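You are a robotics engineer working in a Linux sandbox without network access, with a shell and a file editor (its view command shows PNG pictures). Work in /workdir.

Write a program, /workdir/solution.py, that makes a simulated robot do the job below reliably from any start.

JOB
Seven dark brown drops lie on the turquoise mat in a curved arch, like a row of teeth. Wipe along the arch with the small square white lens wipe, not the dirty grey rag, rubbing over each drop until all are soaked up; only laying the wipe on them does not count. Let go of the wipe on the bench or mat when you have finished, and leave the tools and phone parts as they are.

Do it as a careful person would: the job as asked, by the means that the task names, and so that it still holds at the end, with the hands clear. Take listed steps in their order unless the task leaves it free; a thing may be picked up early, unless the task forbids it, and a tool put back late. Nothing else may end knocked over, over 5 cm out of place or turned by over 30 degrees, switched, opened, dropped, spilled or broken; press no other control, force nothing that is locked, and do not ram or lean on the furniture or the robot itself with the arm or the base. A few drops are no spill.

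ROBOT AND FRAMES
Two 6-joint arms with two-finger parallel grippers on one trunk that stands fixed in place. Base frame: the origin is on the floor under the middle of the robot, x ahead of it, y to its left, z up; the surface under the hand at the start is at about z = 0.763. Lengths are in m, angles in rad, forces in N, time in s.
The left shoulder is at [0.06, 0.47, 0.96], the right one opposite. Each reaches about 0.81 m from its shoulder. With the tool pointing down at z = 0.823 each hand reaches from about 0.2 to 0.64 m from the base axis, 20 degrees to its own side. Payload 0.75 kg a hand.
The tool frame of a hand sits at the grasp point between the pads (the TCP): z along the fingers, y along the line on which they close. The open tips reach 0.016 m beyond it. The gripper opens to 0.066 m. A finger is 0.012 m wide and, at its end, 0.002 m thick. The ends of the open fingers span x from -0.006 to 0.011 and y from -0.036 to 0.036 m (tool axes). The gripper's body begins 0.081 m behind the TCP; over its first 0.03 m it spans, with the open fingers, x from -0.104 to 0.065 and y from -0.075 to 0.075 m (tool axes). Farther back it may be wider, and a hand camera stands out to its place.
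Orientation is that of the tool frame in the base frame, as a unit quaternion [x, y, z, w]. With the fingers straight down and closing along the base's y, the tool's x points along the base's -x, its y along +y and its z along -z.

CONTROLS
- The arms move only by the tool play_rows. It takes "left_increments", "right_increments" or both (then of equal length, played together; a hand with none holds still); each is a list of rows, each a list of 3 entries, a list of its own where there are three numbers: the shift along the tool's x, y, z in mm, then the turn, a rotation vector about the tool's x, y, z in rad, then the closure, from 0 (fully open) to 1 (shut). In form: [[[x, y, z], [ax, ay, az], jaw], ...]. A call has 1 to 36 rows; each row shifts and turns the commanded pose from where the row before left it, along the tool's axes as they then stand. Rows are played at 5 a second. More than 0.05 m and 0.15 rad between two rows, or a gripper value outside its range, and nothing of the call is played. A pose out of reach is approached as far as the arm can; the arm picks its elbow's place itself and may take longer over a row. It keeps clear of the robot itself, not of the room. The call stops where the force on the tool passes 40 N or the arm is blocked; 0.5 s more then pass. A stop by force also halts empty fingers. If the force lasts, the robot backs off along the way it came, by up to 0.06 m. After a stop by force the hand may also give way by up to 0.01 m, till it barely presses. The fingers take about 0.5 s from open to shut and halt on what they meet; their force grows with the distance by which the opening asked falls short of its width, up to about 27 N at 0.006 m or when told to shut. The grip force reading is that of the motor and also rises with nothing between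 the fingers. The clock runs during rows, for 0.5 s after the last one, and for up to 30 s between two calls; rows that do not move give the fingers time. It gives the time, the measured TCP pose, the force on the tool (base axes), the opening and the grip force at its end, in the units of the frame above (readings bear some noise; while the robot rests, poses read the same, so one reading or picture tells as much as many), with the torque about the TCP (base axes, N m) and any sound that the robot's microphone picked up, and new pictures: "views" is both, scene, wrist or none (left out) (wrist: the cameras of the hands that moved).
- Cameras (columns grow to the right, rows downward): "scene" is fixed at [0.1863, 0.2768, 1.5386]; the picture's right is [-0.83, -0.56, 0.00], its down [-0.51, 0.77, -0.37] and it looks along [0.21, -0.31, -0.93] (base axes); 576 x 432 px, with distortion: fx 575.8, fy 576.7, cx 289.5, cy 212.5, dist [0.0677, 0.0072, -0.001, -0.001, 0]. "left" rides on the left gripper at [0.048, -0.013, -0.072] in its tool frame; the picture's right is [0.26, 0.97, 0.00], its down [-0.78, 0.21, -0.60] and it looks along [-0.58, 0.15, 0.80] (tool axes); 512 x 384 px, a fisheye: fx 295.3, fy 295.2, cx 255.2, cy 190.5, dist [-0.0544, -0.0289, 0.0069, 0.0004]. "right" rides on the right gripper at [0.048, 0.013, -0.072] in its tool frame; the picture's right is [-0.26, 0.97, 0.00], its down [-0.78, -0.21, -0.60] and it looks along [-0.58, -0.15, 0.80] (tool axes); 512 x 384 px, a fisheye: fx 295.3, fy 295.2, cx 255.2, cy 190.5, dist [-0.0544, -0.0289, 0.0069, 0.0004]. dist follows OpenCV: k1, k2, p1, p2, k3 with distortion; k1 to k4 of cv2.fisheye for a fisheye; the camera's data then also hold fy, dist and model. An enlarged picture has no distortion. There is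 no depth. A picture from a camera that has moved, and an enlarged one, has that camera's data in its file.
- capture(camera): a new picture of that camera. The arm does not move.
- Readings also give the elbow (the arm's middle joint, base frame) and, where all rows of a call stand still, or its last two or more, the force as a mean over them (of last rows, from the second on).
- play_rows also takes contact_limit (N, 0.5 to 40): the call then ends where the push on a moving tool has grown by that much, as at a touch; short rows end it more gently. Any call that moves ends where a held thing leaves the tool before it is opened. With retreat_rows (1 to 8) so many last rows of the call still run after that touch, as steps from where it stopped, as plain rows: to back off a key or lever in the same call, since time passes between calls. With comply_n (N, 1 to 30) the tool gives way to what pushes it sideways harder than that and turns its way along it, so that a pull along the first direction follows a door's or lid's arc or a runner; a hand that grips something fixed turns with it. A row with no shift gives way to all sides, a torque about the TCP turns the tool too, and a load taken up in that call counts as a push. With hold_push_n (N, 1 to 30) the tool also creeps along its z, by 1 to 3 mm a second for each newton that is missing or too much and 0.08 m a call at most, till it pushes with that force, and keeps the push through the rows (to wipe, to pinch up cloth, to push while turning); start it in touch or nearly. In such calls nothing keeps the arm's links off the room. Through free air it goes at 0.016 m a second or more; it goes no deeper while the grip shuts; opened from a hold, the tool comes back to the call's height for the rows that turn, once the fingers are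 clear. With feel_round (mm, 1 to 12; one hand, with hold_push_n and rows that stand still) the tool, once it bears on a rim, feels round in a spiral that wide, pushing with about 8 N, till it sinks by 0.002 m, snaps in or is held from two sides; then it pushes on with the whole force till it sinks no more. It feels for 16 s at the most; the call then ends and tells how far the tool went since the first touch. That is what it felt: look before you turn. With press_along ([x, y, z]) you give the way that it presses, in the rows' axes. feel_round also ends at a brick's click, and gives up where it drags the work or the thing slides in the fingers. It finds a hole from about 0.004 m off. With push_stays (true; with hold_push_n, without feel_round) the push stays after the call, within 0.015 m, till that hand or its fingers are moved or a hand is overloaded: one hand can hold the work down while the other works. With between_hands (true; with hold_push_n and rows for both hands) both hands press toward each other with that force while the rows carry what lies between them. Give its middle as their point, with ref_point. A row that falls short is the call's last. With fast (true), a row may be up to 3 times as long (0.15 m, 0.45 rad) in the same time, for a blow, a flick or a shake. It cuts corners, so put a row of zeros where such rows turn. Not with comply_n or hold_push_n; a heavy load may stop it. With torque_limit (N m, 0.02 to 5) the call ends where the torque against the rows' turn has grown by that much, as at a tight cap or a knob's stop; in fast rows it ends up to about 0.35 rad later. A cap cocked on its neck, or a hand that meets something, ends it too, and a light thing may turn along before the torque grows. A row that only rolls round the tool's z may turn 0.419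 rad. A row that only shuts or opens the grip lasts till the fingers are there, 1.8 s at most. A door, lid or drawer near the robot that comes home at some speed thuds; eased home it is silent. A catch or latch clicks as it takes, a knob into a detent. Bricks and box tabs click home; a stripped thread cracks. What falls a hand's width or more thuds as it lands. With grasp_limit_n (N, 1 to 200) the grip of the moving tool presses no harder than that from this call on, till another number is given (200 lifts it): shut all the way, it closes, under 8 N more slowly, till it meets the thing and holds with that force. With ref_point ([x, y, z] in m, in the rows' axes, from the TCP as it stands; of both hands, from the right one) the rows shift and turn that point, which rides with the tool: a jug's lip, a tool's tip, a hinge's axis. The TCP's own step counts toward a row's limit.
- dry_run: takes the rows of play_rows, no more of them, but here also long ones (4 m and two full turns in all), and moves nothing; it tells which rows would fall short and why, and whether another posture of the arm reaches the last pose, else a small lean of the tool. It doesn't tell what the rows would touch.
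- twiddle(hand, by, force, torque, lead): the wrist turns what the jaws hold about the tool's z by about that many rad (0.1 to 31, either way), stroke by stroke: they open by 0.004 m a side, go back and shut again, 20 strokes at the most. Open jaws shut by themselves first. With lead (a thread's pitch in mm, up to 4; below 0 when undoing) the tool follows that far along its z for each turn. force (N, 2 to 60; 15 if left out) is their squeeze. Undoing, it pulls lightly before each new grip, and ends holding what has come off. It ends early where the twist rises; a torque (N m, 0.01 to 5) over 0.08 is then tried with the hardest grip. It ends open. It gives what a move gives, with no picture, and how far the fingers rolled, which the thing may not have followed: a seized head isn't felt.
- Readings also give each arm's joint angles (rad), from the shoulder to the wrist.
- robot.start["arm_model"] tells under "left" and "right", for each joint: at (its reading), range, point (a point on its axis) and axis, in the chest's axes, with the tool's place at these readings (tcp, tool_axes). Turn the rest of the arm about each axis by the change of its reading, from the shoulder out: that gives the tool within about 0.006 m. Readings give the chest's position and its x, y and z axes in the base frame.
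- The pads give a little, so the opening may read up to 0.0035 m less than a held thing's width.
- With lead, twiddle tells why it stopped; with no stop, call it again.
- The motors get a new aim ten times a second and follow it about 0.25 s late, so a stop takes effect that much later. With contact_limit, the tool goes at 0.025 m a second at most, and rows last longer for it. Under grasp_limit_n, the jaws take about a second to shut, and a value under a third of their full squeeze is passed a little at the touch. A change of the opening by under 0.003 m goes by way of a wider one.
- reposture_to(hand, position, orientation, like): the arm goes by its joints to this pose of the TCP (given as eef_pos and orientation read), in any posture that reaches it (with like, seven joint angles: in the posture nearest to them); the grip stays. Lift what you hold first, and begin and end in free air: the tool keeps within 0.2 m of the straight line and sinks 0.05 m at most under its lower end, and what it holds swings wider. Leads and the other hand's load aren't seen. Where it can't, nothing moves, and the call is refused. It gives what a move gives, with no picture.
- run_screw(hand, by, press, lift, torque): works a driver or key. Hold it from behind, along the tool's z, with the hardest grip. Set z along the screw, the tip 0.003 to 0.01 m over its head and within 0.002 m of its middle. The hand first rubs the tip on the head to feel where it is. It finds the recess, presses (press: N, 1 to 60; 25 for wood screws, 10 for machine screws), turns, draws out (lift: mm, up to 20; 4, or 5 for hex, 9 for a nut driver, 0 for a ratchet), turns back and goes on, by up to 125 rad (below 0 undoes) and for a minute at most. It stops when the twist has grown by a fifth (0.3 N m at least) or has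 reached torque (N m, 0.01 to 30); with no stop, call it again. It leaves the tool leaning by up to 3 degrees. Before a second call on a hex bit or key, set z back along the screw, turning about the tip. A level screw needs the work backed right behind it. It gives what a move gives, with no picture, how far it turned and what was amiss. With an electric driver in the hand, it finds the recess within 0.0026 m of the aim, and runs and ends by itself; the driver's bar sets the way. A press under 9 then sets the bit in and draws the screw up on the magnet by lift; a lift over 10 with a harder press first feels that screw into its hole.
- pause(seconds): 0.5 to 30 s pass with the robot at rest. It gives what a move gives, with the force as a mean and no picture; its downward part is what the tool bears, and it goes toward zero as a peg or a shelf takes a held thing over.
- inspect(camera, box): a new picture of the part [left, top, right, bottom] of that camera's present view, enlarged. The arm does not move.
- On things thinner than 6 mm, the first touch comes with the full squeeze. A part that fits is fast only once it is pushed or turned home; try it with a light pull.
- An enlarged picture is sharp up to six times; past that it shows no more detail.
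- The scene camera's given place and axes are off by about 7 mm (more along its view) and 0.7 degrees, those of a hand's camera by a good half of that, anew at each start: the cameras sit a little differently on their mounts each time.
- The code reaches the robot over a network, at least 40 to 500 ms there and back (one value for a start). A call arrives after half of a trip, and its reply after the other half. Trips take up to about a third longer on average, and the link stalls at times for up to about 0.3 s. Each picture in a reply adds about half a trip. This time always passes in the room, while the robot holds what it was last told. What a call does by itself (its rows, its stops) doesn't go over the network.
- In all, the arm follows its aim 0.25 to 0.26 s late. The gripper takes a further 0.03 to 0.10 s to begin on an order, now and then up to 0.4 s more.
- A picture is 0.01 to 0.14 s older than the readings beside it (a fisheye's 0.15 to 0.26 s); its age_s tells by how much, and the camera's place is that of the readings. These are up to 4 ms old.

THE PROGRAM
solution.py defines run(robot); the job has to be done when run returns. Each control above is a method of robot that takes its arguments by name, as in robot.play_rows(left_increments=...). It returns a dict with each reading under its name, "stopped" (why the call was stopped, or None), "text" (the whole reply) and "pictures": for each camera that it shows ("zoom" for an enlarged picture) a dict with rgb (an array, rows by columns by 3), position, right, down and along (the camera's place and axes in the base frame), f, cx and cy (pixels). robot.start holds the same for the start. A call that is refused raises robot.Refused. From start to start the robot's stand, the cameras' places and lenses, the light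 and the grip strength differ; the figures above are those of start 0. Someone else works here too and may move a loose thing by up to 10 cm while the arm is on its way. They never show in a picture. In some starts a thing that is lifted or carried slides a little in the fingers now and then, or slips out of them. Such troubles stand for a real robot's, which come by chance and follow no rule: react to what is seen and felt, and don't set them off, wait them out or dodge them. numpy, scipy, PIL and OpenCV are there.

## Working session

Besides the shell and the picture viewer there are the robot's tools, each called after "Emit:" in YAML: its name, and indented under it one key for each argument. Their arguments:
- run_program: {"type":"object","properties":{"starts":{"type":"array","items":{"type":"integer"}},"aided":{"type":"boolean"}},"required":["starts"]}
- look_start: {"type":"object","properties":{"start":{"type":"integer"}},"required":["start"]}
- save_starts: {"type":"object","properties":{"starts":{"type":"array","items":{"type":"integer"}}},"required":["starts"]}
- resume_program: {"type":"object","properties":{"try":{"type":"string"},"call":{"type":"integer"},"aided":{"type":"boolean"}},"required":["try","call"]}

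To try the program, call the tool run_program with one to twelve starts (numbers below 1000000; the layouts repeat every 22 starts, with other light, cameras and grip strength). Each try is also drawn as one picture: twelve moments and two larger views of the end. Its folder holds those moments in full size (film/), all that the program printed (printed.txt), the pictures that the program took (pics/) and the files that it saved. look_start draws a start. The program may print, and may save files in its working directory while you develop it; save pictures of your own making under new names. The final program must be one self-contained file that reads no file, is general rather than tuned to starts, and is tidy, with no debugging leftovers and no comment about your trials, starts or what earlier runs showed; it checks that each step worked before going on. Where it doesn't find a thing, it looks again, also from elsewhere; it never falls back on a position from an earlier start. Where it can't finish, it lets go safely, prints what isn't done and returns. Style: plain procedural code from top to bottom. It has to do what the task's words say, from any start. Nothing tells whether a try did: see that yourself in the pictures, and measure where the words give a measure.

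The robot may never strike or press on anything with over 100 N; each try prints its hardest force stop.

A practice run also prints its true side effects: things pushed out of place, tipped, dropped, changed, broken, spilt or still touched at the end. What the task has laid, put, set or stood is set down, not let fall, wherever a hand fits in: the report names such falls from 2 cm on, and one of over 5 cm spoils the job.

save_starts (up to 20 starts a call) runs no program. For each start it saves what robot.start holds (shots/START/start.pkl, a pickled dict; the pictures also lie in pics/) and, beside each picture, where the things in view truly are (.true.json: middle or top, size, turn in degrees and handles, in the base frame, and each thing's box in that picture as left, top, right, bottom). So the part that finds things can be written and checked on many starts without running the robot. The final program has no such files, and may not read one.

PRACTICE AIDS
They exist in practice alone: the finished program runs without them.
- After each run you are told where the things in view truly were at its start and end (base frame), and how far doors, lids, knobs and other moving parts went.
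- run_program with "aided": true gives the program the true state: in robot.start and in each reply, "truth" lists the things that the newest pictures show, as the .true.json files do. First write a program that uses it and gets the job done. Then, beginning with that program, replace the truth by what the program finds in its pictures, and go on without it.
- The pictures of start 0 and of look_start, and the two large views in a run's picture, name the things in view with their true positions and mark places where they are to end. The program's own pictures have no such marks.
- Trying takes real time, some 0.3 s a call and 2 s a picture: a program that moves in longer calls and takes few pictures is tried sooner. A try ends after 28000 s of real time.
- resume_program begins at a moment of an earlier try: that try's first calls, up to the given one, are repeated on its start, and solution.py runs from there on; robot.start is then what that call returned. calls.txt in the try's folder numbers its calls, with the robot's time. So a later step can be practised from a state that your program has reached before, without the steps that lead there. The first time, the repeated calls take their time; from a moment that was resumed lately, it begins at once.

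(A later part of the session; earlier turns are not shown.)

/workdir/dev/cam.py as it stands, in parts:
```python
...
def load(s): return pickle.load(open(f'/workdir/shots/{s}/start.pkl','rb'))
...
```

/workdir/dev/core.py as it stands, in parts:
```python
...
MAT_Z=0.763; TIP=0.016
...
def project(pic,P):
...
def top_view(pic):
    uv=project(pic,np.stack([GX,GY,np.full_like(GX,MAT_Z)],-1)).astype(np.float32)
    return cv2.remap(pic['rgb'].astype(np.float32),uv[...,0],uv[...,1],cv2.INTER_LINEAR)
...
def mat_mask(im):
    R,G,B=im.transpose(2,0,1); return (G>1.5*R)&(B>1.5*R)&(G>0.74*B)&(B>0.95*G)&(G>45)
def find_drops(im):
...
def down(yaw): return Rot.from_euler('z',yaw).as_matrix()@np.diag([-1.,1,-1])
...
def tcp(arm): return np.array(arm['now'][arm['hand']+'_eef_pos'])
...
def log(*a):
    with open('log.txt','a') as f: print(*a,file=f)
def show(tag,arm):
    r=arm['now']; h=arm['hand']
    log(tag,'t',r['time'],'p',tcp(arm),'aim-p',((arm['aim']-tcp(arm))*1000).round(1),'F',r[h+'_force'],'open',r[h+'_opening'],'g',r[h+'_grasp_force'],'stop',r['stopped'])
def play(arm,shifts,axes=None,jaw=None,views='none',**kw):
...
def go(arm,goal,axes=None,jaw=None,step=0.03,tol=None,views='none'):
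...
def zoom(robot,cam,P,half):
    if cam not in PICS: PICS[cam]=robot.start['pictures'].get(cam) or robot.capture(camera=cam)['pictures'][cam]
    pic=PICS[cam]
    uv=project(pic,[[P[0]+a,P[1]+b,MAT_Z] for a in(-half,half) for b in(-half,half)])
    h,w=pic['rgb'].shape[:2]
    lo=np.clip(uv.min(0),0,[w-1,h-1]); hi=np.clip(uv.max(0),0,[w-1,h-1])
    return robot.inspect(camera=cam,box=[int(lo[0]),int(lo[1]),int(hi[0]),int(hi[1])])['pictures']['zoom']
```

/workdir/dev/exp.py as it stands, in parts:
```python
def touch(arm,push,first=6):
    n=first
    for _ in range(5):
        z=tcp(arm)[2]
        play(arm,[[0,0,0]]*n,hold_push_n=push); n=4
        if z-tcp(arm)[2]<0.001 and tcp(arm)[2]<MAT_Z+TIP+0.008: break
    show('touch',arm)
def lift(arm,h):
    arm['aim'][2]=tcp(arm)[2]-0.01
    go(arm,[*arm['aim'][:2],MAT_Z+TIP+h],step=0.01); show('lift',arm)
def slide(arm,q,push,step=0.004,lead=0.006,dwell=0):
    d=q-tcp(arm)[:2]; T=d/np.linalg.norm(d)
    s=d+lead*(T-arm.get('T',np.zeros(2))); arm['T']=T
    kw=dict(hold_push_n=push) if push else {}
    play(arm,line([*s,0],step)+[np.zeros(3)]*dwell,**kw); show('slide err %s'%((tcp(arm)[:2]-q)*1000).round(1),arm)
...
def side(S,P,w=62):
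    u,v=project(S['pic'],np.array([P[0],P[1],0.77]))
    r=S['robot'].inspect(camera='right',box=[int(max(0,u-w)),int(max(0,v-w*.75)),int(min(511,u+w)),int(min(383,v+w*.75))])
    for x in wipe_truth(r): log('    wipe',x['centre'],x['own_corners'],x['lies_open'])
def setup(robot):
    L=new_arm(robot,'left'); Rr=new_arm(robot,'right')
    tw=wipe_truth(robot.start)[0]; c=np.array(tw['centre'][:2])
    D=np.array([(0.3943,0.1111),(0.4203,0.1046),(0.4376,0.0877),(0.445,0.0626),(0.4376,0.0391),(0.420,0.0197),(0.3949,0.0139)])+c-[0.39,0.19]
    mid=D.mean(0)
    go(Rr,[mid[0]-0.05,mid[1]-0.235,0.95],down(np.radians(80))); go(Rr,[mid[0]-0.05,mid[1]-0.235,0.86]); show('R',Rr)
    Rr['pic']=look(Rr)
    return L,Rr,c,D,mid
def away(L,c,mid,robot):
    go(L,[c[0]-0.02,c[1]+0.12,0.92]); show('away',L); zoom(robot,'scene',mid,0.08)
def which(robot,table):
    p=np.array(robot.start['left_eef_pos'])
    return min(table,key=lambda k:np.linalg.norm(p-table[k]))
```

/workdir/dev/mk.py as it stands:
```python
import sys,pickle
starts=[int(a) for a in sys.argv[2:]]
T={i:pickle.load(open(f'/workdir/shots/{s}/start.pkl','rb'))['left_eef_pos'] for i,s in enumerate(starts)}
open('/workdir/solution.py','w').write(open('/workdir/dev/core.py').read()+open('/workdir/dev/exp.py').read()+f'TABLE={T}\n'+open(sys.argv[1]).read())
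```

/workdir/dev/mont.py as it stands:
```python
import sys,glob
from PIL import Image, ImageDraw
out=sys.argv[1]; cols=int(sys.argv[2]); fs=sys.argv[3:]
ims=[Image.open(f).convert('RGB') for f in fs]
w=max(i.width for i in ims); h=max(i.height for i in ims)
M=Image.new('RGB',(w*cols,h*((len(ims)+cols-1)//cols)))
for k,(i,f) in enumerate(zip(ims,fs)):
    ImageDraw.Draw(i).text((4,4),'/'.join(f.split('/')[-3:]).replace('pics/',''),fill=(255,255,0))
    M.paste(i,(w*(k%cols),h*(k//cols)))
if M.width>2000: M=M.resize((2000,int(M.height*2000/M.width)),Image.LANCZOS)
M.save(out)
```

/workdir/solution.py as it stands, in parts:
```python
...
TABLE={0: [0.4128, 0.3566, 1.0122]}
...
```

View /tmp/m.png

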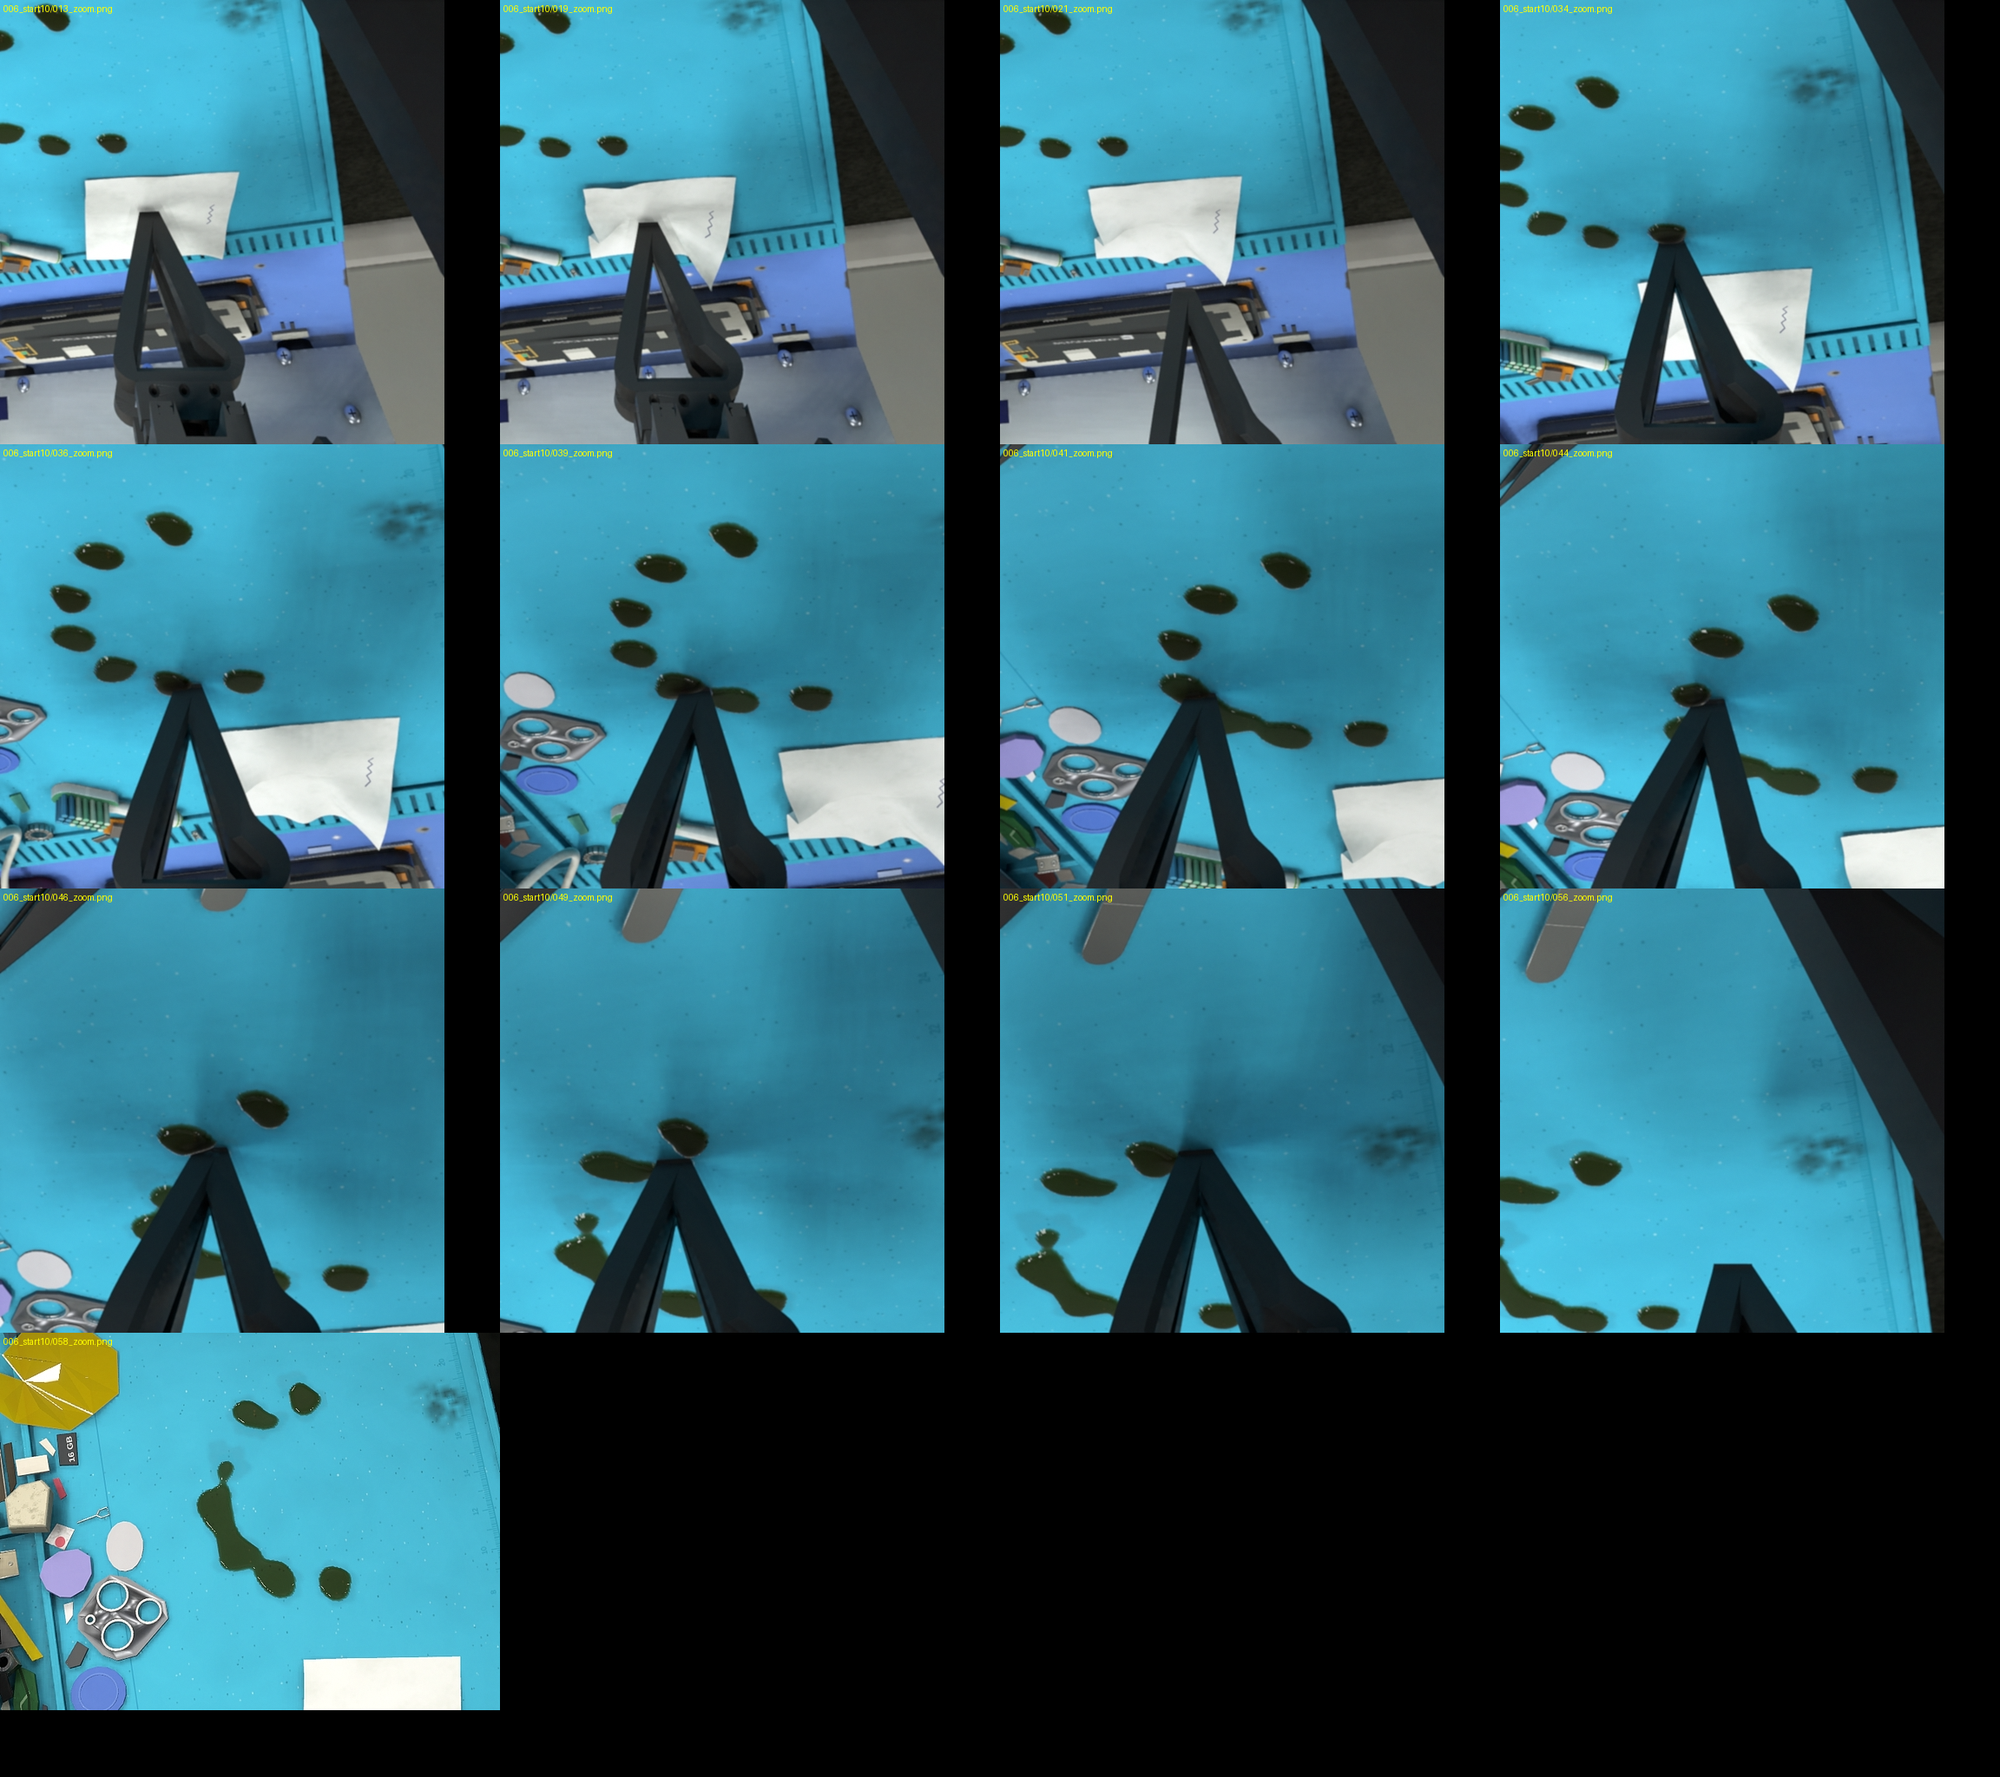

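View /tmp/m2.png

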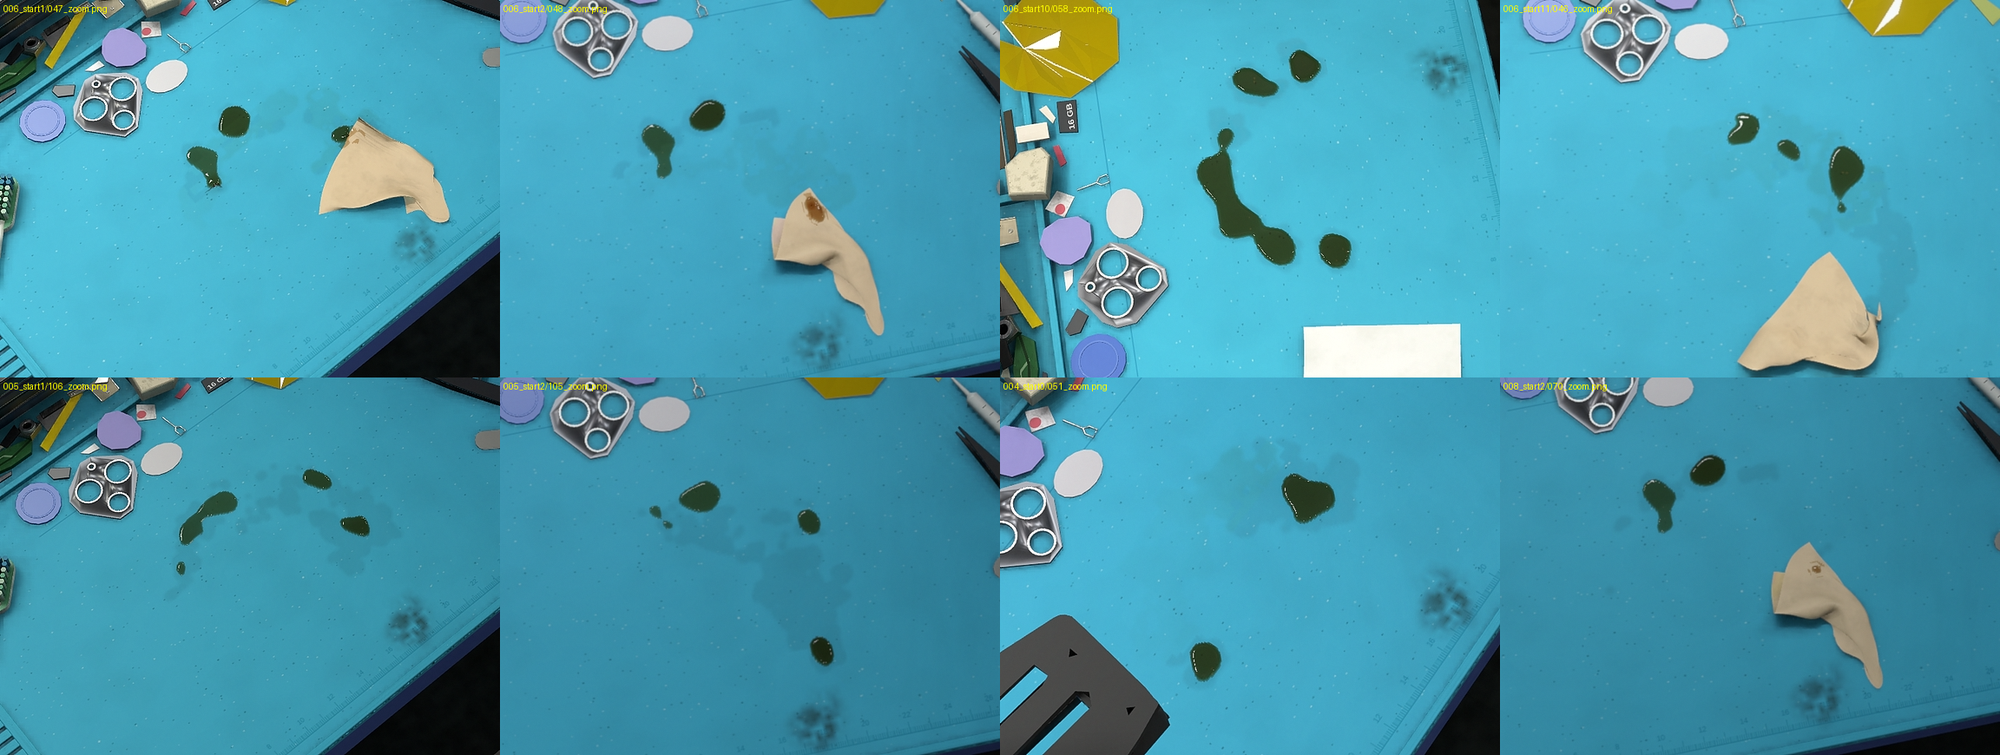

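```bash
cd /workdir; cat > dev/left.py <<'E'
import sys,glob,json,numpy as np,cv2
sys.path.insert(0,'/workdir/dev')
from core import *
from PIL import Image
def lp(f):
    j=json.load(open(f[:-4]+'.json')); p={k:(np.array(v) if isinstance(v,list) else v) for k,v in j.items()}
    p['rgb']=np.array(Image.open(f).convert('RGB')); return p
def puddles(pic,c,half=0.075,res=0.00025):
    n=int(2*half/res); gx,gy=np.meshgrid(c[0]+half-res*np.arange(n),c[1]+half-res*np.arange(n),indexing='ij')
    uv=project(pic,np.stack([gx,gy,np.full_like(gx,MAT_Z)],-1)).astype(np.float32)
    im=cv2.remap(pic['rgb'].astype(np.float32),uv[...,0],uv[...,1],cv2.INTER_LINEAR)
    mat=mat_mask(im); m=np.median(im[mat],0); R,G,B=im.transpose(2,0,1)
    d=((B<0.55*m[2])&(G<0.75*m[1])&(G>1.05*B)&(G>R)).astype(np.uint8)
    out=[]
    for k in cv2.findContours(cv2.morphologyEx(d,cv2.MORPH_CLOSE,np.ones((5,5))),cv2.RETR_EXTERNAL,cv2.CHAIN_APPROX_NONE)[0]:
        a=cv2.contourArea(k)*(res*1000)**2
        if a>1.5:
            M=cv2.moments(k); msk=cv2.drawContours(np.zeros_like(d),[k],-1,1,-1)
            ring=(cv2.dilate(msk,np.ones((25,25)))-cv2.dilate(msk,np.ones((9,9))))>0
            if mat[ring].mean()<0.5: continue
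            col=np.median(im[(msk&d)>0],0)
            od=-np.log(np.maximum(col[1]-0.8*col[2],3)/(m[1]*0.85))
            out.append((round(a),round(float(a*od)),col.round().astype(int).tolist(),round(float(c[0]+half-res*M['m01']/M['m00']),3),round(float(c[1]+half-res*M['m10']/M['m00']),3)))
    return out
def centre(d):
    D=find_drops(top_view(lp(d+'/pics/000_scene.png'))); return (D.min(0)+D.max(0))/2-[0.015,0]
if __name__=='__main__':
    V='-v' in sys.argv
    for d in [a for a in sys.argv[1:] if a!='-v']:
        c=centre(d)
        for f in sorted(glob.glob(d+'/pics/*zoom.png')):
            p=lp(f)
            if p['position'][2]<1.3: continue
            o=puddles(p,c); print(f,'area',sum(x[0] for x in o),'vol',sum(x[1] for x in o),o if V else len(o))
E
python3 dev/left.py -v runs/005_start1 runs/005_start2 runs/006_start{1,7,10,11} | cut -c1-330
```

```text
runs/005_start1/pics/004_zoom.png area 1216 vol 1908 [(150, 249, [27, 37, 16], 0.355, 0.048), (160, 252, [30, 41, 18], 0.355, 0.148), (158, 259, [29, 39, 18], 0.381, 0.054), (189, 287, [32, 46, 22], 0.381, 0.141), (159, 261, [29, 39, 17], 0.399, 0.074), (209, 311, [33, 49, 24], 0.399, 0.124), (191, 289, [32, 46, 22], 0.406, 0.09
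runs/005_start1/pics/053_zoom.png area 483 vol 703 [(128, 195, [30, 48, 25], 0.337, 0.068), (38, 57, [33, 60, 39], 0.372, 0.059), (6, 10, [38, 84, 75], 0.387, 0.05), (57, 85, [33, 54, 32], 0.397, 0.078), (254, 356, [37, 64, 40], 0.407, 0.099)]
runs/005_start1/pics/079_zoom.png area 611 vol 878 [(5, 8, [32, 77, 65], 0.36, 0.06), (198, 285, [35, 57, 33], 0.384, 0.052), (408, 585, [40, 72, 51], 0.406, 0.111)]
runs/005_start1/pics/106_zoom.png area 651 vol 939 [(132, 200, [32, 53, 30], 0.348, 0.053), (129, 184, [36, 62, 39], 0.384, 0.051), (21, 33, [37, 76, 60], 0.391, 0.142), (369, 522, [40, 74, 53], 0.407, 0.11)]
runs/005_start1/pics/109_zoom.png area 651 vol 941 [(132, 201, [32, 53, 30], 0.348, 0.053), (129, 184, [36, 62, 39], 0.384, 0.051), (21, 33, [38, 76, 60], 0.391, 0.142), (369, 523, [40, 74, 53], 0.407, 0.111)]
runs/005_start1/pics/112_zoom.png area 651 vol 937 [(132, 200, [32, 53, 30], 0.348, 0.053), (129, 184, [36, 62, 39], 0.384, 0.051), (21, 33, [37, 76, 60], 0.391, 0.142), (369, 520, [40, 74, 52], 0.407, 0.11)]
runs/005_start2/pics/004_zoom.png area 1123 vol 1782 [(148, 238, [27, 39, 19], 0.408, 0.173), (137, 229, [25, 35, 16], 0.409, 0.075), (175, 270, [29, 43, 22], 0.435, 0.167), (145, 240, [26, 36, 17], 0.435, 0.081), (145, 238, [26, 37, 17], 0.453, 0.101), (195, 294, [30, 45, 24], 0.453, 0.15), (178, 273, [29, 43, 22], 0.46, 0.125)
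runs/005_start2/pics/053_zoom.png area 459 vol 689 [(203, 316, [30, 54, 36], 0.396, 0.09), (63, 96, [31, 56, 37], 0.439, 0.078), (193, 277, [35, 61, 41], 0.46, 0.125)]
runs/005_start2/pics/079_zoom.png area 410 vol 595 [(46, 73, [31, 56, 39], 0.434, 0.12), (125, 184, [31, 52, 31], 0.437, 0.079), (9, 14, [39, 80, 69], 0.458, 0.149), (230, 324, [34, 58, 36], 0.459, 0.125)]
runs/005_start2/pics/105_zoom.png area 393 vol 589 [(98, 162, [25, 38, 20], 0.374, 0.086), (86, 127, [32, 57, 37], 0.438, 0.078), (3, 5, [37, 80, 73], 0.449, 0.145), (14, 22, [39, 79, 67], 0.457, 0.149), (192, 273, [36, 62, 42], 0.46, 0.126)]
runs/005_start2/pics/108_zoom.png area 395 vol 590 [(98, 163, [26, 38, 20], 0.374, 0.086), (86, 126, [32, 57, 37], 0.438, 0.078), (3, 5, [36, 80, 73], 0.449, 0.145), (14, 21, [39, 79, 67], 0.457, 0.149), (194, 275, [36, 62, 42], 0.46, 0.126)]
runs/005_start2/pics/111_zoom.png area 395 vol 591 [(98, 163, [25, 38, 20], 0.374, 0.086), (86, 126, [32, 57, 37], 0.438, 0.078), (3, 5, [37, 80, 73], 0.449, 0.145), (14, 22, [39, 78, 67], 0.457, 0.149), (194, 275, [36, 62, 42], 0.46, 0.126)]
runs/006_start1/pics/047_zoom.png area 574 vol 812 [(77, 114, [42, 68, 42], 0.36, 0.059), (246, 344, [49, 89, 63], 0.395, 0.125), (251, 354, [44, 69, 38], 0.404, 0.098)]
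runs/006_start7/pics/108_zoom.png area 458 vol 701 [(5, 8, [46, 93, 79], 0.326, 0.084), (369, 565, [44, 69, 43], 0.353, 0.073), (26, 41, [46, 80, 60], 0.378, 0.098), (58, 87, [47, 76, 52], 0.396, 0.097)]
runs/006_start10/pics/058_zoom.png area 1585 vol 2345 [(187, 295, [46, 61, 36], 0.333, 0.06), (195, 291, [46, 64, 35], 0.336, 0.156), (218, 329, [49, 68, 41], 0.359, 0.063), (985, 1430, [48, 70, 40], 0.377, 0.124)]
runs/006_start11/pics/046_zoom.png area 463 vol 674 [(8, 14, [45, 92, 78], 0.405, 0.072), (253, 373, [44, 66, 39], 0.423, 0.068), (60, 87, [47, 76, 51], 0.436, 0.091), (142, 200, [48, 76, 48], 0.448, 0.11)]
```

```bash
cd /workdir; cat > dev/e6.py <<'E'
def pinch(L,g,A,jaw0=0.25,push=5):
    for k,roll in enumerate([0,0.05,-0.05,0.09,-0.09]):
        B=A@Rot.from_rotvec([roll,0,0]).as_matrix()
        go(L,[*g,0.82],B,jaw0); go(L,[*g,0.795],tol=0.004)
        touch(L,push)
        play(L,[[0,0,0]]*2,jaw=1.0,hold_push_n=push); show('close',L)
        if L['now']['stopped']: play(L,[[0,0,0]]*2,jaw=1.0,hold_push_n=push); show('close2',L)
        z0=tcp(L)[2]
        lift(L,0.03)
        if L['now']['left_opening']>0.0006: log('PINCHED',k); return z0
    log('NO PINCH'); return None
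def sweep(L,path,push):
    go(L,[*path[0],0.82]); go(L,[*path[0],0.79],tol=0.004); touch(L,push); L.pop('T',None)
    for q in path[1:]: slide(L,q,push)
    lift(L,0.05)
def run(robot):
    v=which(robot,TABLE); log('variant',v)
    L,S,c,D,mid=setup(robot)
    A=down(np.radians(-14))
    path=np.array([D[0]+0.7*(D[0]-D[1]),*D,D[-1]+0.5*(D[-1]-D[-2])])
    if v in (0,1):
        z0=pinch(L,c+[0.005,0],A)
        sweep(L,path,2); away(L,c,mid,robot)
        if v==0:
            for k in range(4):
                go(L,[*mid,0.82]); go(L,[*mid,0.79],tol=0.004); touch(L,2)
                for rep in range(3):
                    t=np.linspace(0,4*np.pi,36); P=np.stack([0.035*np.sin(t),0.055*np.sin(t/2*1)],-1) if rep==1 else np.stack([0.04*np.sin(t),0.065*(np.cos(t)-1)+0.065*np.minimum(t/2,1)],-1)
                    P=np.vstack([P[:-1],[0,0]])
                    play(L,[[*d,0] for d in np.diff(P,axis=0)],hold_push_n=2); show('rub',L)
                side(S,tcp(L)); lift(L,0.05); away(L,c,mid,robot)
        else:
            for k in range(2):
                for _ in range(8): robot.pause(seconds=30)
                zoom(robot,'scene',mid,0.08)
                sweep(L,path[::-1],2); side(S,tcp(L)); away(L,c,mid,robot)
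    if v==2:
        z0=pinch(L,c+[-0.003,-0.018],A,jaw0=0.3)
        play(L,[[0,0,0]],grasp_limit_n=2); show('lim',L); side(S,tcp(L))
        go(L,[mid[0]-0.005,c[1]-0.03,z0+0.012],down(0),tol=0.003); side(S,tcp(L))
        for y in np.arange(c[1]-0.05,D[-1][1]-0.03,-0.02):
            go(L,[mid[0]-0.005,y,z0+0.012],step=0.004,tol=0.006); show('drag',L); side(S,tcp(L)+[0,0.02,0])
        go(L,[*L['aim'][:2],L['aim'][2]],jaw=0.3); lift(L,0.05); away(L,c,mid,robot)
        robot.pause(seconds=20); zoom(robot,'scene',mid,0.08)
    if v==3:
        z0=pinch(L,c+[0.005,0],A)
        play(L,[[0,0,0]],grasp_limit_n=1); show('lim',L); side(S,tcp(L))
        go(L,[*path[0],0.82]); go(L,[*path[0],z0+0.007],tol=0.003)
        for q in path[1:]:
            go(L,[*q,z0+0.007],step=0.004,tol=0.005); robot.pause(seconds=2); show('hov',L); side(S,q)
        lift(L,0.05); away(L,c,mid,robot)
E
python3 dev/mk.py dev/e6.py 0 1 2 7
```

```text
(no output)
```

Emit:
run_program:
  starts: [0,1,2,7]
  aided: true

```text
start 0: the program crashed; ended at 94 s after 48 calls; force stops 0; side effects: wipe is still touched; picture: runs/009_start0/film.png
truly, at the start (base frame, m): lens wipe middle [0.39, 0.19, 0.764], its own corners [[0.365, 0.242, 0.767], [0.343, 0.156, 0.763], [0.415, 0.139, 0.764], [0.436, 0.224, 0.766]], 100% lying open; film tab middle [0.397, 0.286, 0.76], turned -90.0 degrees; new screen middle [0.443, 0.33, 0.769], turned -178.0 degrees; backlight panel middle [0.426, 0.325, 0.761], turned -177.0 degrees; open phone frame middle [0.435, 0.328, 0.765], turned 179.0 degrees; contact strip middle [0.344, 0.377, 0.76], turned -90.0 degrees; contact strip middle [0.338, 0.379, 0.76], turned -90.0 degrees; tape wad middle [0.341, 0.392, 0.761], turned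 -90.0 degrees; charging port flex middle [0.484, 0.216, 0.766], turned -118.0 degrees; toothbrush head middle [0.473, 0.194, 0.769], turned -43.0 degrees; steel spatula middle [0.358, -0.104, 0.765], turned 54.0 degrees; black tweezers arm middle [0.396, -0.099, 0.767], turned to 3.0 degrees (shut 3.0, open 0.0); black tweezers middle [0.403, -0.095, 0.764], turned 29.0 degrees; glue syringe plunger middle [0.417, -0.108, 0.766], slid to 0.0 (shut 0.0, open 0.019); circuit strip middle [0.516, 0.183, 0.763], turned -90.0 degrees; keypad phone middle [0.561, 0.324, 0.767], turned -94.0 degrees
truly, at the end (base frame, m): lens wipe middle [0.419, 0.07, 0.765], its own corners [[0.42, 0.096, 0.763], [0.401, 0.073, 0.763], [0.422, 0.054, 0.763], [0.443, 0.072, 0.763]], 24% lying open; plastic disc middle [0.491, 0.07, 0.763], turned -90.0 degrees; eject pin middle [0.504, 0.052, 0.763], turned 100.0 degrees; camera bezel middle [0.497, 0.104, 0.764], turned -90.0 degrees; flux syringe plunger middle [0.387, -0.19, 0.766], slid to 0.0 (shut 0.0, open 0.019); glue crumb middle [0.347, -0.169, 0.764], turned -90.0 degrees; plastic pry disc middle [0.52, 0.079, 0.766], turned -90.0 degrees; moisture tab middle [0.521, 0.059, 0.763], turned -102.0 degrees; liner strip middle [0.518, 0.035, 0.763], turned -90.0 degrees; memory card middle [0.511, 0.016, 0.763], turned -90.0 degrees; flux syringe middle [0.424, -0.179, 0.766], turned -164.0 degrees; pull tab middle [0.521, 0.097, 0.763], turned -90.0 degrees; steel tweezers arm middle [0.413, -0.208, 0.767], turned to 3.0 degrees (shut 3.0, open 0.0); data plug middle [0.341, -0.231, 0.768], turned 165.0 degrees; steel tweezers middle [0.419, -0.206, 0.764], turned 16.0 degrees; rubber eraser middle [0.531, 0.045, 0.773], turned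 -90.0 degrees
truly, parts that move: black tweezers arm turns from 3 (shut) to 0 (open) degrees: 3 at the start, 3 to 3 on the way, 3 at the end; glue syringe plunger slides from 0 (shut) to 19 (open) mm: 0 at the start, 0 to 0 on the way, 0 at the end; flux syringe plunger slides from 0 (shut) to 19 (open) mm: 0 at the start, 0 to 0 on the way, 0 at the end; steel tweezers arm turns from 3 (shut) to 0 (open) degrees: 3 at the start, 3 to 3 on the way, 3 at the end
Traceback (most recent call last):
  File "solution.py", line 160, in run
    play(L,[[*d,0] for d in np.diff(P,axis=0)],hold_push_n=2); show('rub',L)
    ~~~~^^^^^^^^^^^^^^^^^^^^^^^^^^^^^^^^^^^^^^^^^^^^^^^^^^^^^
  File "solution.py", line 73, in play
    arm['now']=arm['robot'].play_rows(**{arm['hand']+'_increments':rows},views=views,**kw)
               ~~~~~~~~~~~~~~~~~~~~~~^^^^^^^^^^^^^^^^^^^^^^^^^^^^^^^^^^^^^^^^^^^^^^^^^^^^^
Refused: row 35 steps farther than a row can; nothing moved

start 1: the program ran to its end; ended at 594 s after 81 calls; force stops 0; side effects: wipe is still touched; picture: runs/009_start1/film.png
truly, at the start (base frame, m): lens wipe middle [0.34, 0.24, 0.764], its own corners [[0.315, 0.292, 0.767], [0.293, 0.207, 0.763], [0.365, 0.189, 0.764], [0.386, 0.274, 0.766]], 100% lying open; steel spatula middle [0.308, -0.054, 0.765], turned 54.0 degrees; black tweezers arm middle [0.346, -0.049, 0.767], turned to 3.0 degrees (shut 3.0, open 0.0); black tweezers middle [0.353, -0.045, 0.764], turned 29.0 degrees; glue syringe plunger middle [0.367, -0.057, 0.766], slid to 0.0 (shut 0.0, open 0.019); glue syringe middle [0.399, -0.039, 0.766], turned -150.0 degrees; glue crumb middle [0.297, -0.119, 0.764], turned -90.0 degrees; steel spudger middle [0.392, -0.08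, 0.766], turned 23.0 degrees; tape scrap middle [0.44, -0.014, 0.763], turned -90.0 degrees; flux syringe plunger middle [0.337, -0.14, 0.766], slid to 0.0 (shut 0.0, open 0.019); flux syringe middle [0.374, -0.129, 0.766], turned -164.0 degrees; crumpled tape middle [0.469, 0.019, 0.773], turned -91.0 degrees; memory card middle [0.461, 0.066, 0.763], turned -90.0 degrees; plastic disc middle [0.441, 0.12, 0.763], turned -90.0 degrees; spray pump middle [0.585, 0.427, 0.924], slid to -0.0 (shut 0.0, open 0.006); thermal pad middle [0.479, 0.072, 0.768], turned -90.0 degrees
truly, at the end (base frame, m): lens wipe middle [0.326, 0.36, 0.899], its own corners [[0.332, 0.359, 0.892], [0.313, 0.357, 0.901], [0.336, 0.357, 0.897], [0.34, 0.357, 0.896]], 8% lying open; flux syringe plunger middle [0.337, -0.14, 0.766], slid to 0.0 (shut 0.0, open 0.019); glue crumb middle [0.297, -0.119, 0.764], turned -90.0 degrees; flux syringe middle [0.374, -0.129, 0.766], turned -164.0 degrees; steel tweezers arm middle [0.363, -0.158, 0.767], turned to 3.0 degrees (shut 3.0, open 0.0); steel tweezers middle [0.369, -0.156, 0.764], turned 16.0 degrees; data plug middle [0.291, -0.18, 0.768], turned 165.0 degrees; steel spatula middle [0.308, -0.054, 0.765], turned 54.0 degrees; black tweezers arm middle [0.346, -0.049, 0.767], turned to 3.0 degrees (shut 3.0, open 0.0); black tweezers middle [0.353, -0.045, 0.764], turned 29.0 degrees; glue syringe plunger middle [0.367, -0.057, 0.766], slid to 0.0 (shut 0.0, open 0.019); abrasive pad middle [0.308, -0.213, 0.767], turned -91.0 degrees; back film middle [0.369, -0.196, 0.766], turned -90.0 degrees; steel spudger middle [0.392, -0.08, 0.766], turned 23.0 degrees; glue syringe middle [0.399, -0.039, 0.766], turned -150.0 degrees; film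 tab middle [0.347, 0.336, 0.76], turned -90.0 degrees
truly, parts that move: black tweezers arm turns from 3 (shut) to 0 (open) degrees: 3 at the start, 3 to 3 on the way, 3 at the end; glue syringe plunger slides from 0 (shut) to 19 (open) mm: 0 at the start, 0 to 0 on the way, 0 at the end; flux syringe plunger slides from 0 (shut) to 19 (open) mm: 0 at the start, 0 to 0 on the way, 0 at the end; spray pump slides from 0 (shut) to 6 (open) mm: -0 at the start, -0 to -0 on the way, -0 at the end; steel tweezers arm turns from 3 (shut) to 0 (open) degrees: 3 at the start, 3 to 3 on the way, 3 at the end

start 2: the program ran to its end; ended at 67 s after 38 calls; force stops 0; side effects: none; picture: runs/009_start2/film.png
truly, at the start (base frame, m): lens wipe middle [0.39, 0.24, 0.764], its own corners [[0.365, 0.292, 0.767], [0.343, 0.206, 0.763], [0.415, 0.189, 0.764], [0.436, 0.274, 0.766]], 100% lying open; steel spatula middle [0.358, -0.054, 0.765], turned 54.0 degrees; new screen middle [0.443, 0.38, 0.769], turned -178.0 degrees; spray pump middle [0.635, 0.427, 0.924], slid to -0.0 (shut 0.0, open 0.006); open phone frame middle [0.435, 0.378, 0.765], turned 179.0 degrees; black tweezers arm middle [0.396, -0.049, 0.767], turned to 3.0 degrees (shut 3.0, open 0.0); backlight panel middle [0.427, 0.375, 0.761], turned -177.0 degrees; film tab middle [0.397, 0.336, 0.76], turned -90.0 degrees; black tweezers middle [0.403, -0.045, 0.764], turned 29.0 degrees; glue crumb middle [0.347, -0.119, 0.764], turned -90.0 degrees; glue syringe plunger middle [0.417, -0.058, 0.766], slid to 0.0 (shut 0.0, open 0.019); charging port flex middle [0.484, 0.266, 0.766], turned -118.0 degrees; contact strip middle [0.344, 0.427, 0.76], turned -90.0 degrees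; contact strip middle [0.338, 0.429, 0.76], turned -90.0 degrees; glue syringe middle [0.449, -0.039, 0.766], turned -150.0 degrees; tape wad middle [0.341, 0.442, 0.761], turned -90.0 degrees
truly, at the end (base frame, m): lens wipe middle [0.415, 0.069, 0.765], its own corners [[0.383, 0.109, 0.763], [0.388, 0.027, 0.763], [0.452, 0.037, 0.766], [0.44, 0.111, 0.763]], 78% lying open; flux syringe plunger middle [0.387, -0.14, 0.766], slid to 0.0 (shut 0.0, open 0.019); glue crumb middle [0.347, -0.119, 0.764], turned -90.0 degrees; flux syringe middle [0.424, -0.129, 0.766], turned -164.0 degrees; steel tweezers arm middle [0.413, -0.158, 0.767], turned to 3.0 degrees (shut 3.0, open 0.0); steel tweezers middle [0.419, -0.156, 0.764], turned 16.0 degrees; data plug middle [0.341, -0.181, 0.768], turned 165.0 degrees; steel spatula middle [0.358, -0.054, 0.765], turned 54.0 degrees; black tweezers arm middle [0.396, -0.049, 0.767], turned to 3.0 degrees (shut 3.0, open 0.0); black tweezers middle [0.403, -0.045, 0.764], turned 29.0 degrees; glue syringe plunger middle [0.417, -0.058, 0.766], slid to 0.0 (shut 0.0, open 0.019); abrasive pad middle [0.358, -0.213, 0.767], turned -91.0 degrees; back film middle [0.419, -0.196, 0.766], turned -90.0 degrees; steel spudger middle [0.442, -0.08, 0.766], turned 23.0 degrees; glue syringe middle [0.449, -0.039, 0.766], turned -150.0 degrees; precision screwdriver middle [0.494, -0.099, 0.768], turned 178.0 degrees
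truly, parts that move: spray pump slides from 0 (shut) to 6 (open) mm: -0 at the start, -0 to -0 on the way, -0 at the end; black tweezers arm turns from 3 (shut) to 0 (open) degrees: 3 at the start, 3 to 3 on the way, 3 at the end; glue syringe plunger slides from 0 (shut) to 19 (open) mm: 0 at the start, 0 to 0 on the way, 0 at the end; flux syringe plunger slides from 0 (shut) to 19 (open) mm: 0 at the start, 0 to 0 on the way, 0 at the end; steel tweezers arm turns from 3 (shut) to 0 (open) degrees: 3 at the start, 3 to 3 on the way, 3 at the end

start 7: the program ran to its end; ended at 96 s after 58 calls; force stops 0; side effects: wipe is still touched; picture: runs/009_start7/film.png
truly, at the start (base frame, m): lens wipe middle [0.34, 0.24, 0.764], its own corners [[0.315, 0.292, 0.767], [0.293, 0.206, 0.763], [0.365, 0.189, 0.764], [0.386, 0.274, 0.766]], 100% lying open; steel spatula middle [0.308, -0.054, 0.765], turned 54.0 degrees; black tweezers arm middle [0.346, -0.049, 0.767], turned to 3.0 degrees (shut 3.0, open 0.0); black tweezers middle [0.353, -0.045, 0.764], turned 29.0 degrees; glue syringe plunger middle [0.367, -0.058, 0.766], slid to 0.0 (shut 0.0, open 0.019); laminator lid middle [0.386, 0.602, 0.861], turned to -0.0 degrees (shut 0.0, open 100.0); glue syringe middle [0.399, -0.039, 0.766], turned -150.0 degrees; glue crumb middle [0.297, -0.119, 0.764], turned -90.0 degrees; new screen middle [0.393, 0.38, 0.769], turned -178.0 degrees; steel spudger middle [0.392, -0.08, 0.766], turned 23.0 degrees; open phone frame middle [0.385, 0.378, 0.765], turned 179.0 degrees; backlight panel middle [0.377, 0.375, 0.761], turned -177.0 degrees; spray pump middle [0.585, 0.427, 0.924], slid to -0.0 (shut 0.0, open 0.006); flux syringe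 plunger middle [0.337, -0.14, 0.766], slid to 0.0 (shut 0.0, open 0.019); tape wad middle [0.291, 0.442, 0.761], turned -90.0 degrees; flux syringe middle [0.374, -0.129, 0.766], turned -164.0 degrees
truly, at the end (base frame, m): lens wipe middle [0.321, 0.362, 0.922], its own corners [[0.298, 0.373, 0.9], [0.323, 0.373, 0.9], [0.337, 0.36, 0.919], [0.339, 0.368, 0.915]], 12% lying open; flux syringe plunger middle [0.337, -0.14, 0.766], slid to 0.0 (shut 0.0, open 0.019); glue crumb middle [0.297, -0.119, 0.764], turned -90.0 degrees; flux syringe middle [0.374, -0.129, 0.766], turned -164.0 degrees; steel tweezers arm middle [0.363, -0.158, 0.767], turned to 3.0 degrees (shut 3.0, open 0.0); steel tweezers middle [0.369, -0.156, 0.764], turned 16.0 degrees; data plug middle [0.291, -0.181, 0.768], turned 165.0 degrees; steel spatula middle [0.308, -0.054, 0.765], turned 54.0 degrees; black tweezers arm middle [0.346, -0.049, 0.767], turned to 3.0 degrees (shut 3.0, open 0.0); black tweezers middle [0.353, -0.045, 0.764], turned 29.0 degrees; glue syringe plunger middle [0.367, -0.058, 0.766], slid to 0.0 (shut 0.0, open 0.019); abrasive pad middle [0.308, -0.213, 0.767], turned -91.0 degrees; back film middle [0.369, -0.196, 0.766], turned -90.0 degrees; steel spudger middle [0.392, -0.08, 0.766], turned 23.0 degrees; glue syringe middle [0.399, -0.039, 0.766], turned -150.0 degrees; precision screwdriver middle [0.444, -0.099, 0.768], turned 178.0 degrees
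truly, parts that move: black tweezers arm turns from 3 (shut) to 0 (open) degrees: 3 at the start, 3 to 3 on the way, 3 at the end; glue syringe plunger slides from 0 (shut) to 19 (open) mm: 0 at the start, 0 to 0 on the way, 0 at the end; laminator lid turns from 0 (shut) to 100 (open) degrees: -0 at the start, -0 to -0 on the way, -0 at the end; spray pump slides from 0 (shut) to 6 (open) mm: -0 at the start, -0 to -0 on the way, -0 at the end; flux syringe plunger slides from 0 (shut) to 19 (open) mm: 0 at the start, 0 to 0 on the way, 0 at the end; steel tweezers arm turns from 3 (shut) to 0 (open) degrees: 3 at the start, 3 to 3 on the way, 3 at the end
```

```bash
cd /workdir; python3 dev/mont.py /tmp/m.png 4 runs/009_start{0,1}/pics/*zoom.png; python3 dev/mont.py /tmp/m2.png 5 runs/009_start{2,7}/pics/*zoom.png; grep -h -E "PINCH|close|lim" runs/009_start*/log.txt | cut -c1-200
```

```text
close t 17.3 p [0.3966 0.1891 0.7789] aim-p [-4.5  0.7  9.8] F [-0.6, -0.1, 9.0] open 0.0 g 19.0 stop None
close t 29.4 p [0.3966 0.1895 0.7784] aim-p [-5.1  1.1  7.7] F [-4.8, 5.5, 12.4] open 0.0 g 21.3 stop None
close t 45.9 p [0.3954 0.1891 0.7789] aim-p [-3.   1.8  9.5] F [-4.4, 3.2, 12.2] open 0.0025 g 4.5 stop None
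PINCHED 2
close t 15.8 p [0.346  0.2393 0.7807] aim-p [-3.7  0.9  8.3] F [-1.6, 1.2, 12.6] open 0.0017 g 28.7 stop None
PINCHED 0
close t 15.8 p [0.3862 0.2196 0.7806] aim-p [-3.9  1.3  6.7] F [-0.4, -0.2, 12.3] open 0.0014 g 32.9 stop None
PINCHED 0
lim t 18.8 p [0.3779 0.2252 0.7988] aim-p [ 4.4 -4.3 10.2] F [0.8, -0.8, -8.9] open 0.0016 g 4.9 stop None
close t 20.3 p [0.3447 0.2397 0.7797] aim-p [-3.6 -0.7  9.6] F [0.8, -0.4, 11.7] open 0.0001 g 4.9 stop None
close t 30.8 p [0.347  0.2396 0.7799] aim-p [-4.4  0.4  4.2] F [-2.7, 2.3, 11.3] open 0.0019 g 21.9 stop None
PINCHED 1
lim t 33.8 p [0.3403 0.245  0.8028] aim-p [ 2.3 -5.   6.2] F [0.6, 0.1, -8.6] open 0.0022 g 2.3 stop None
```

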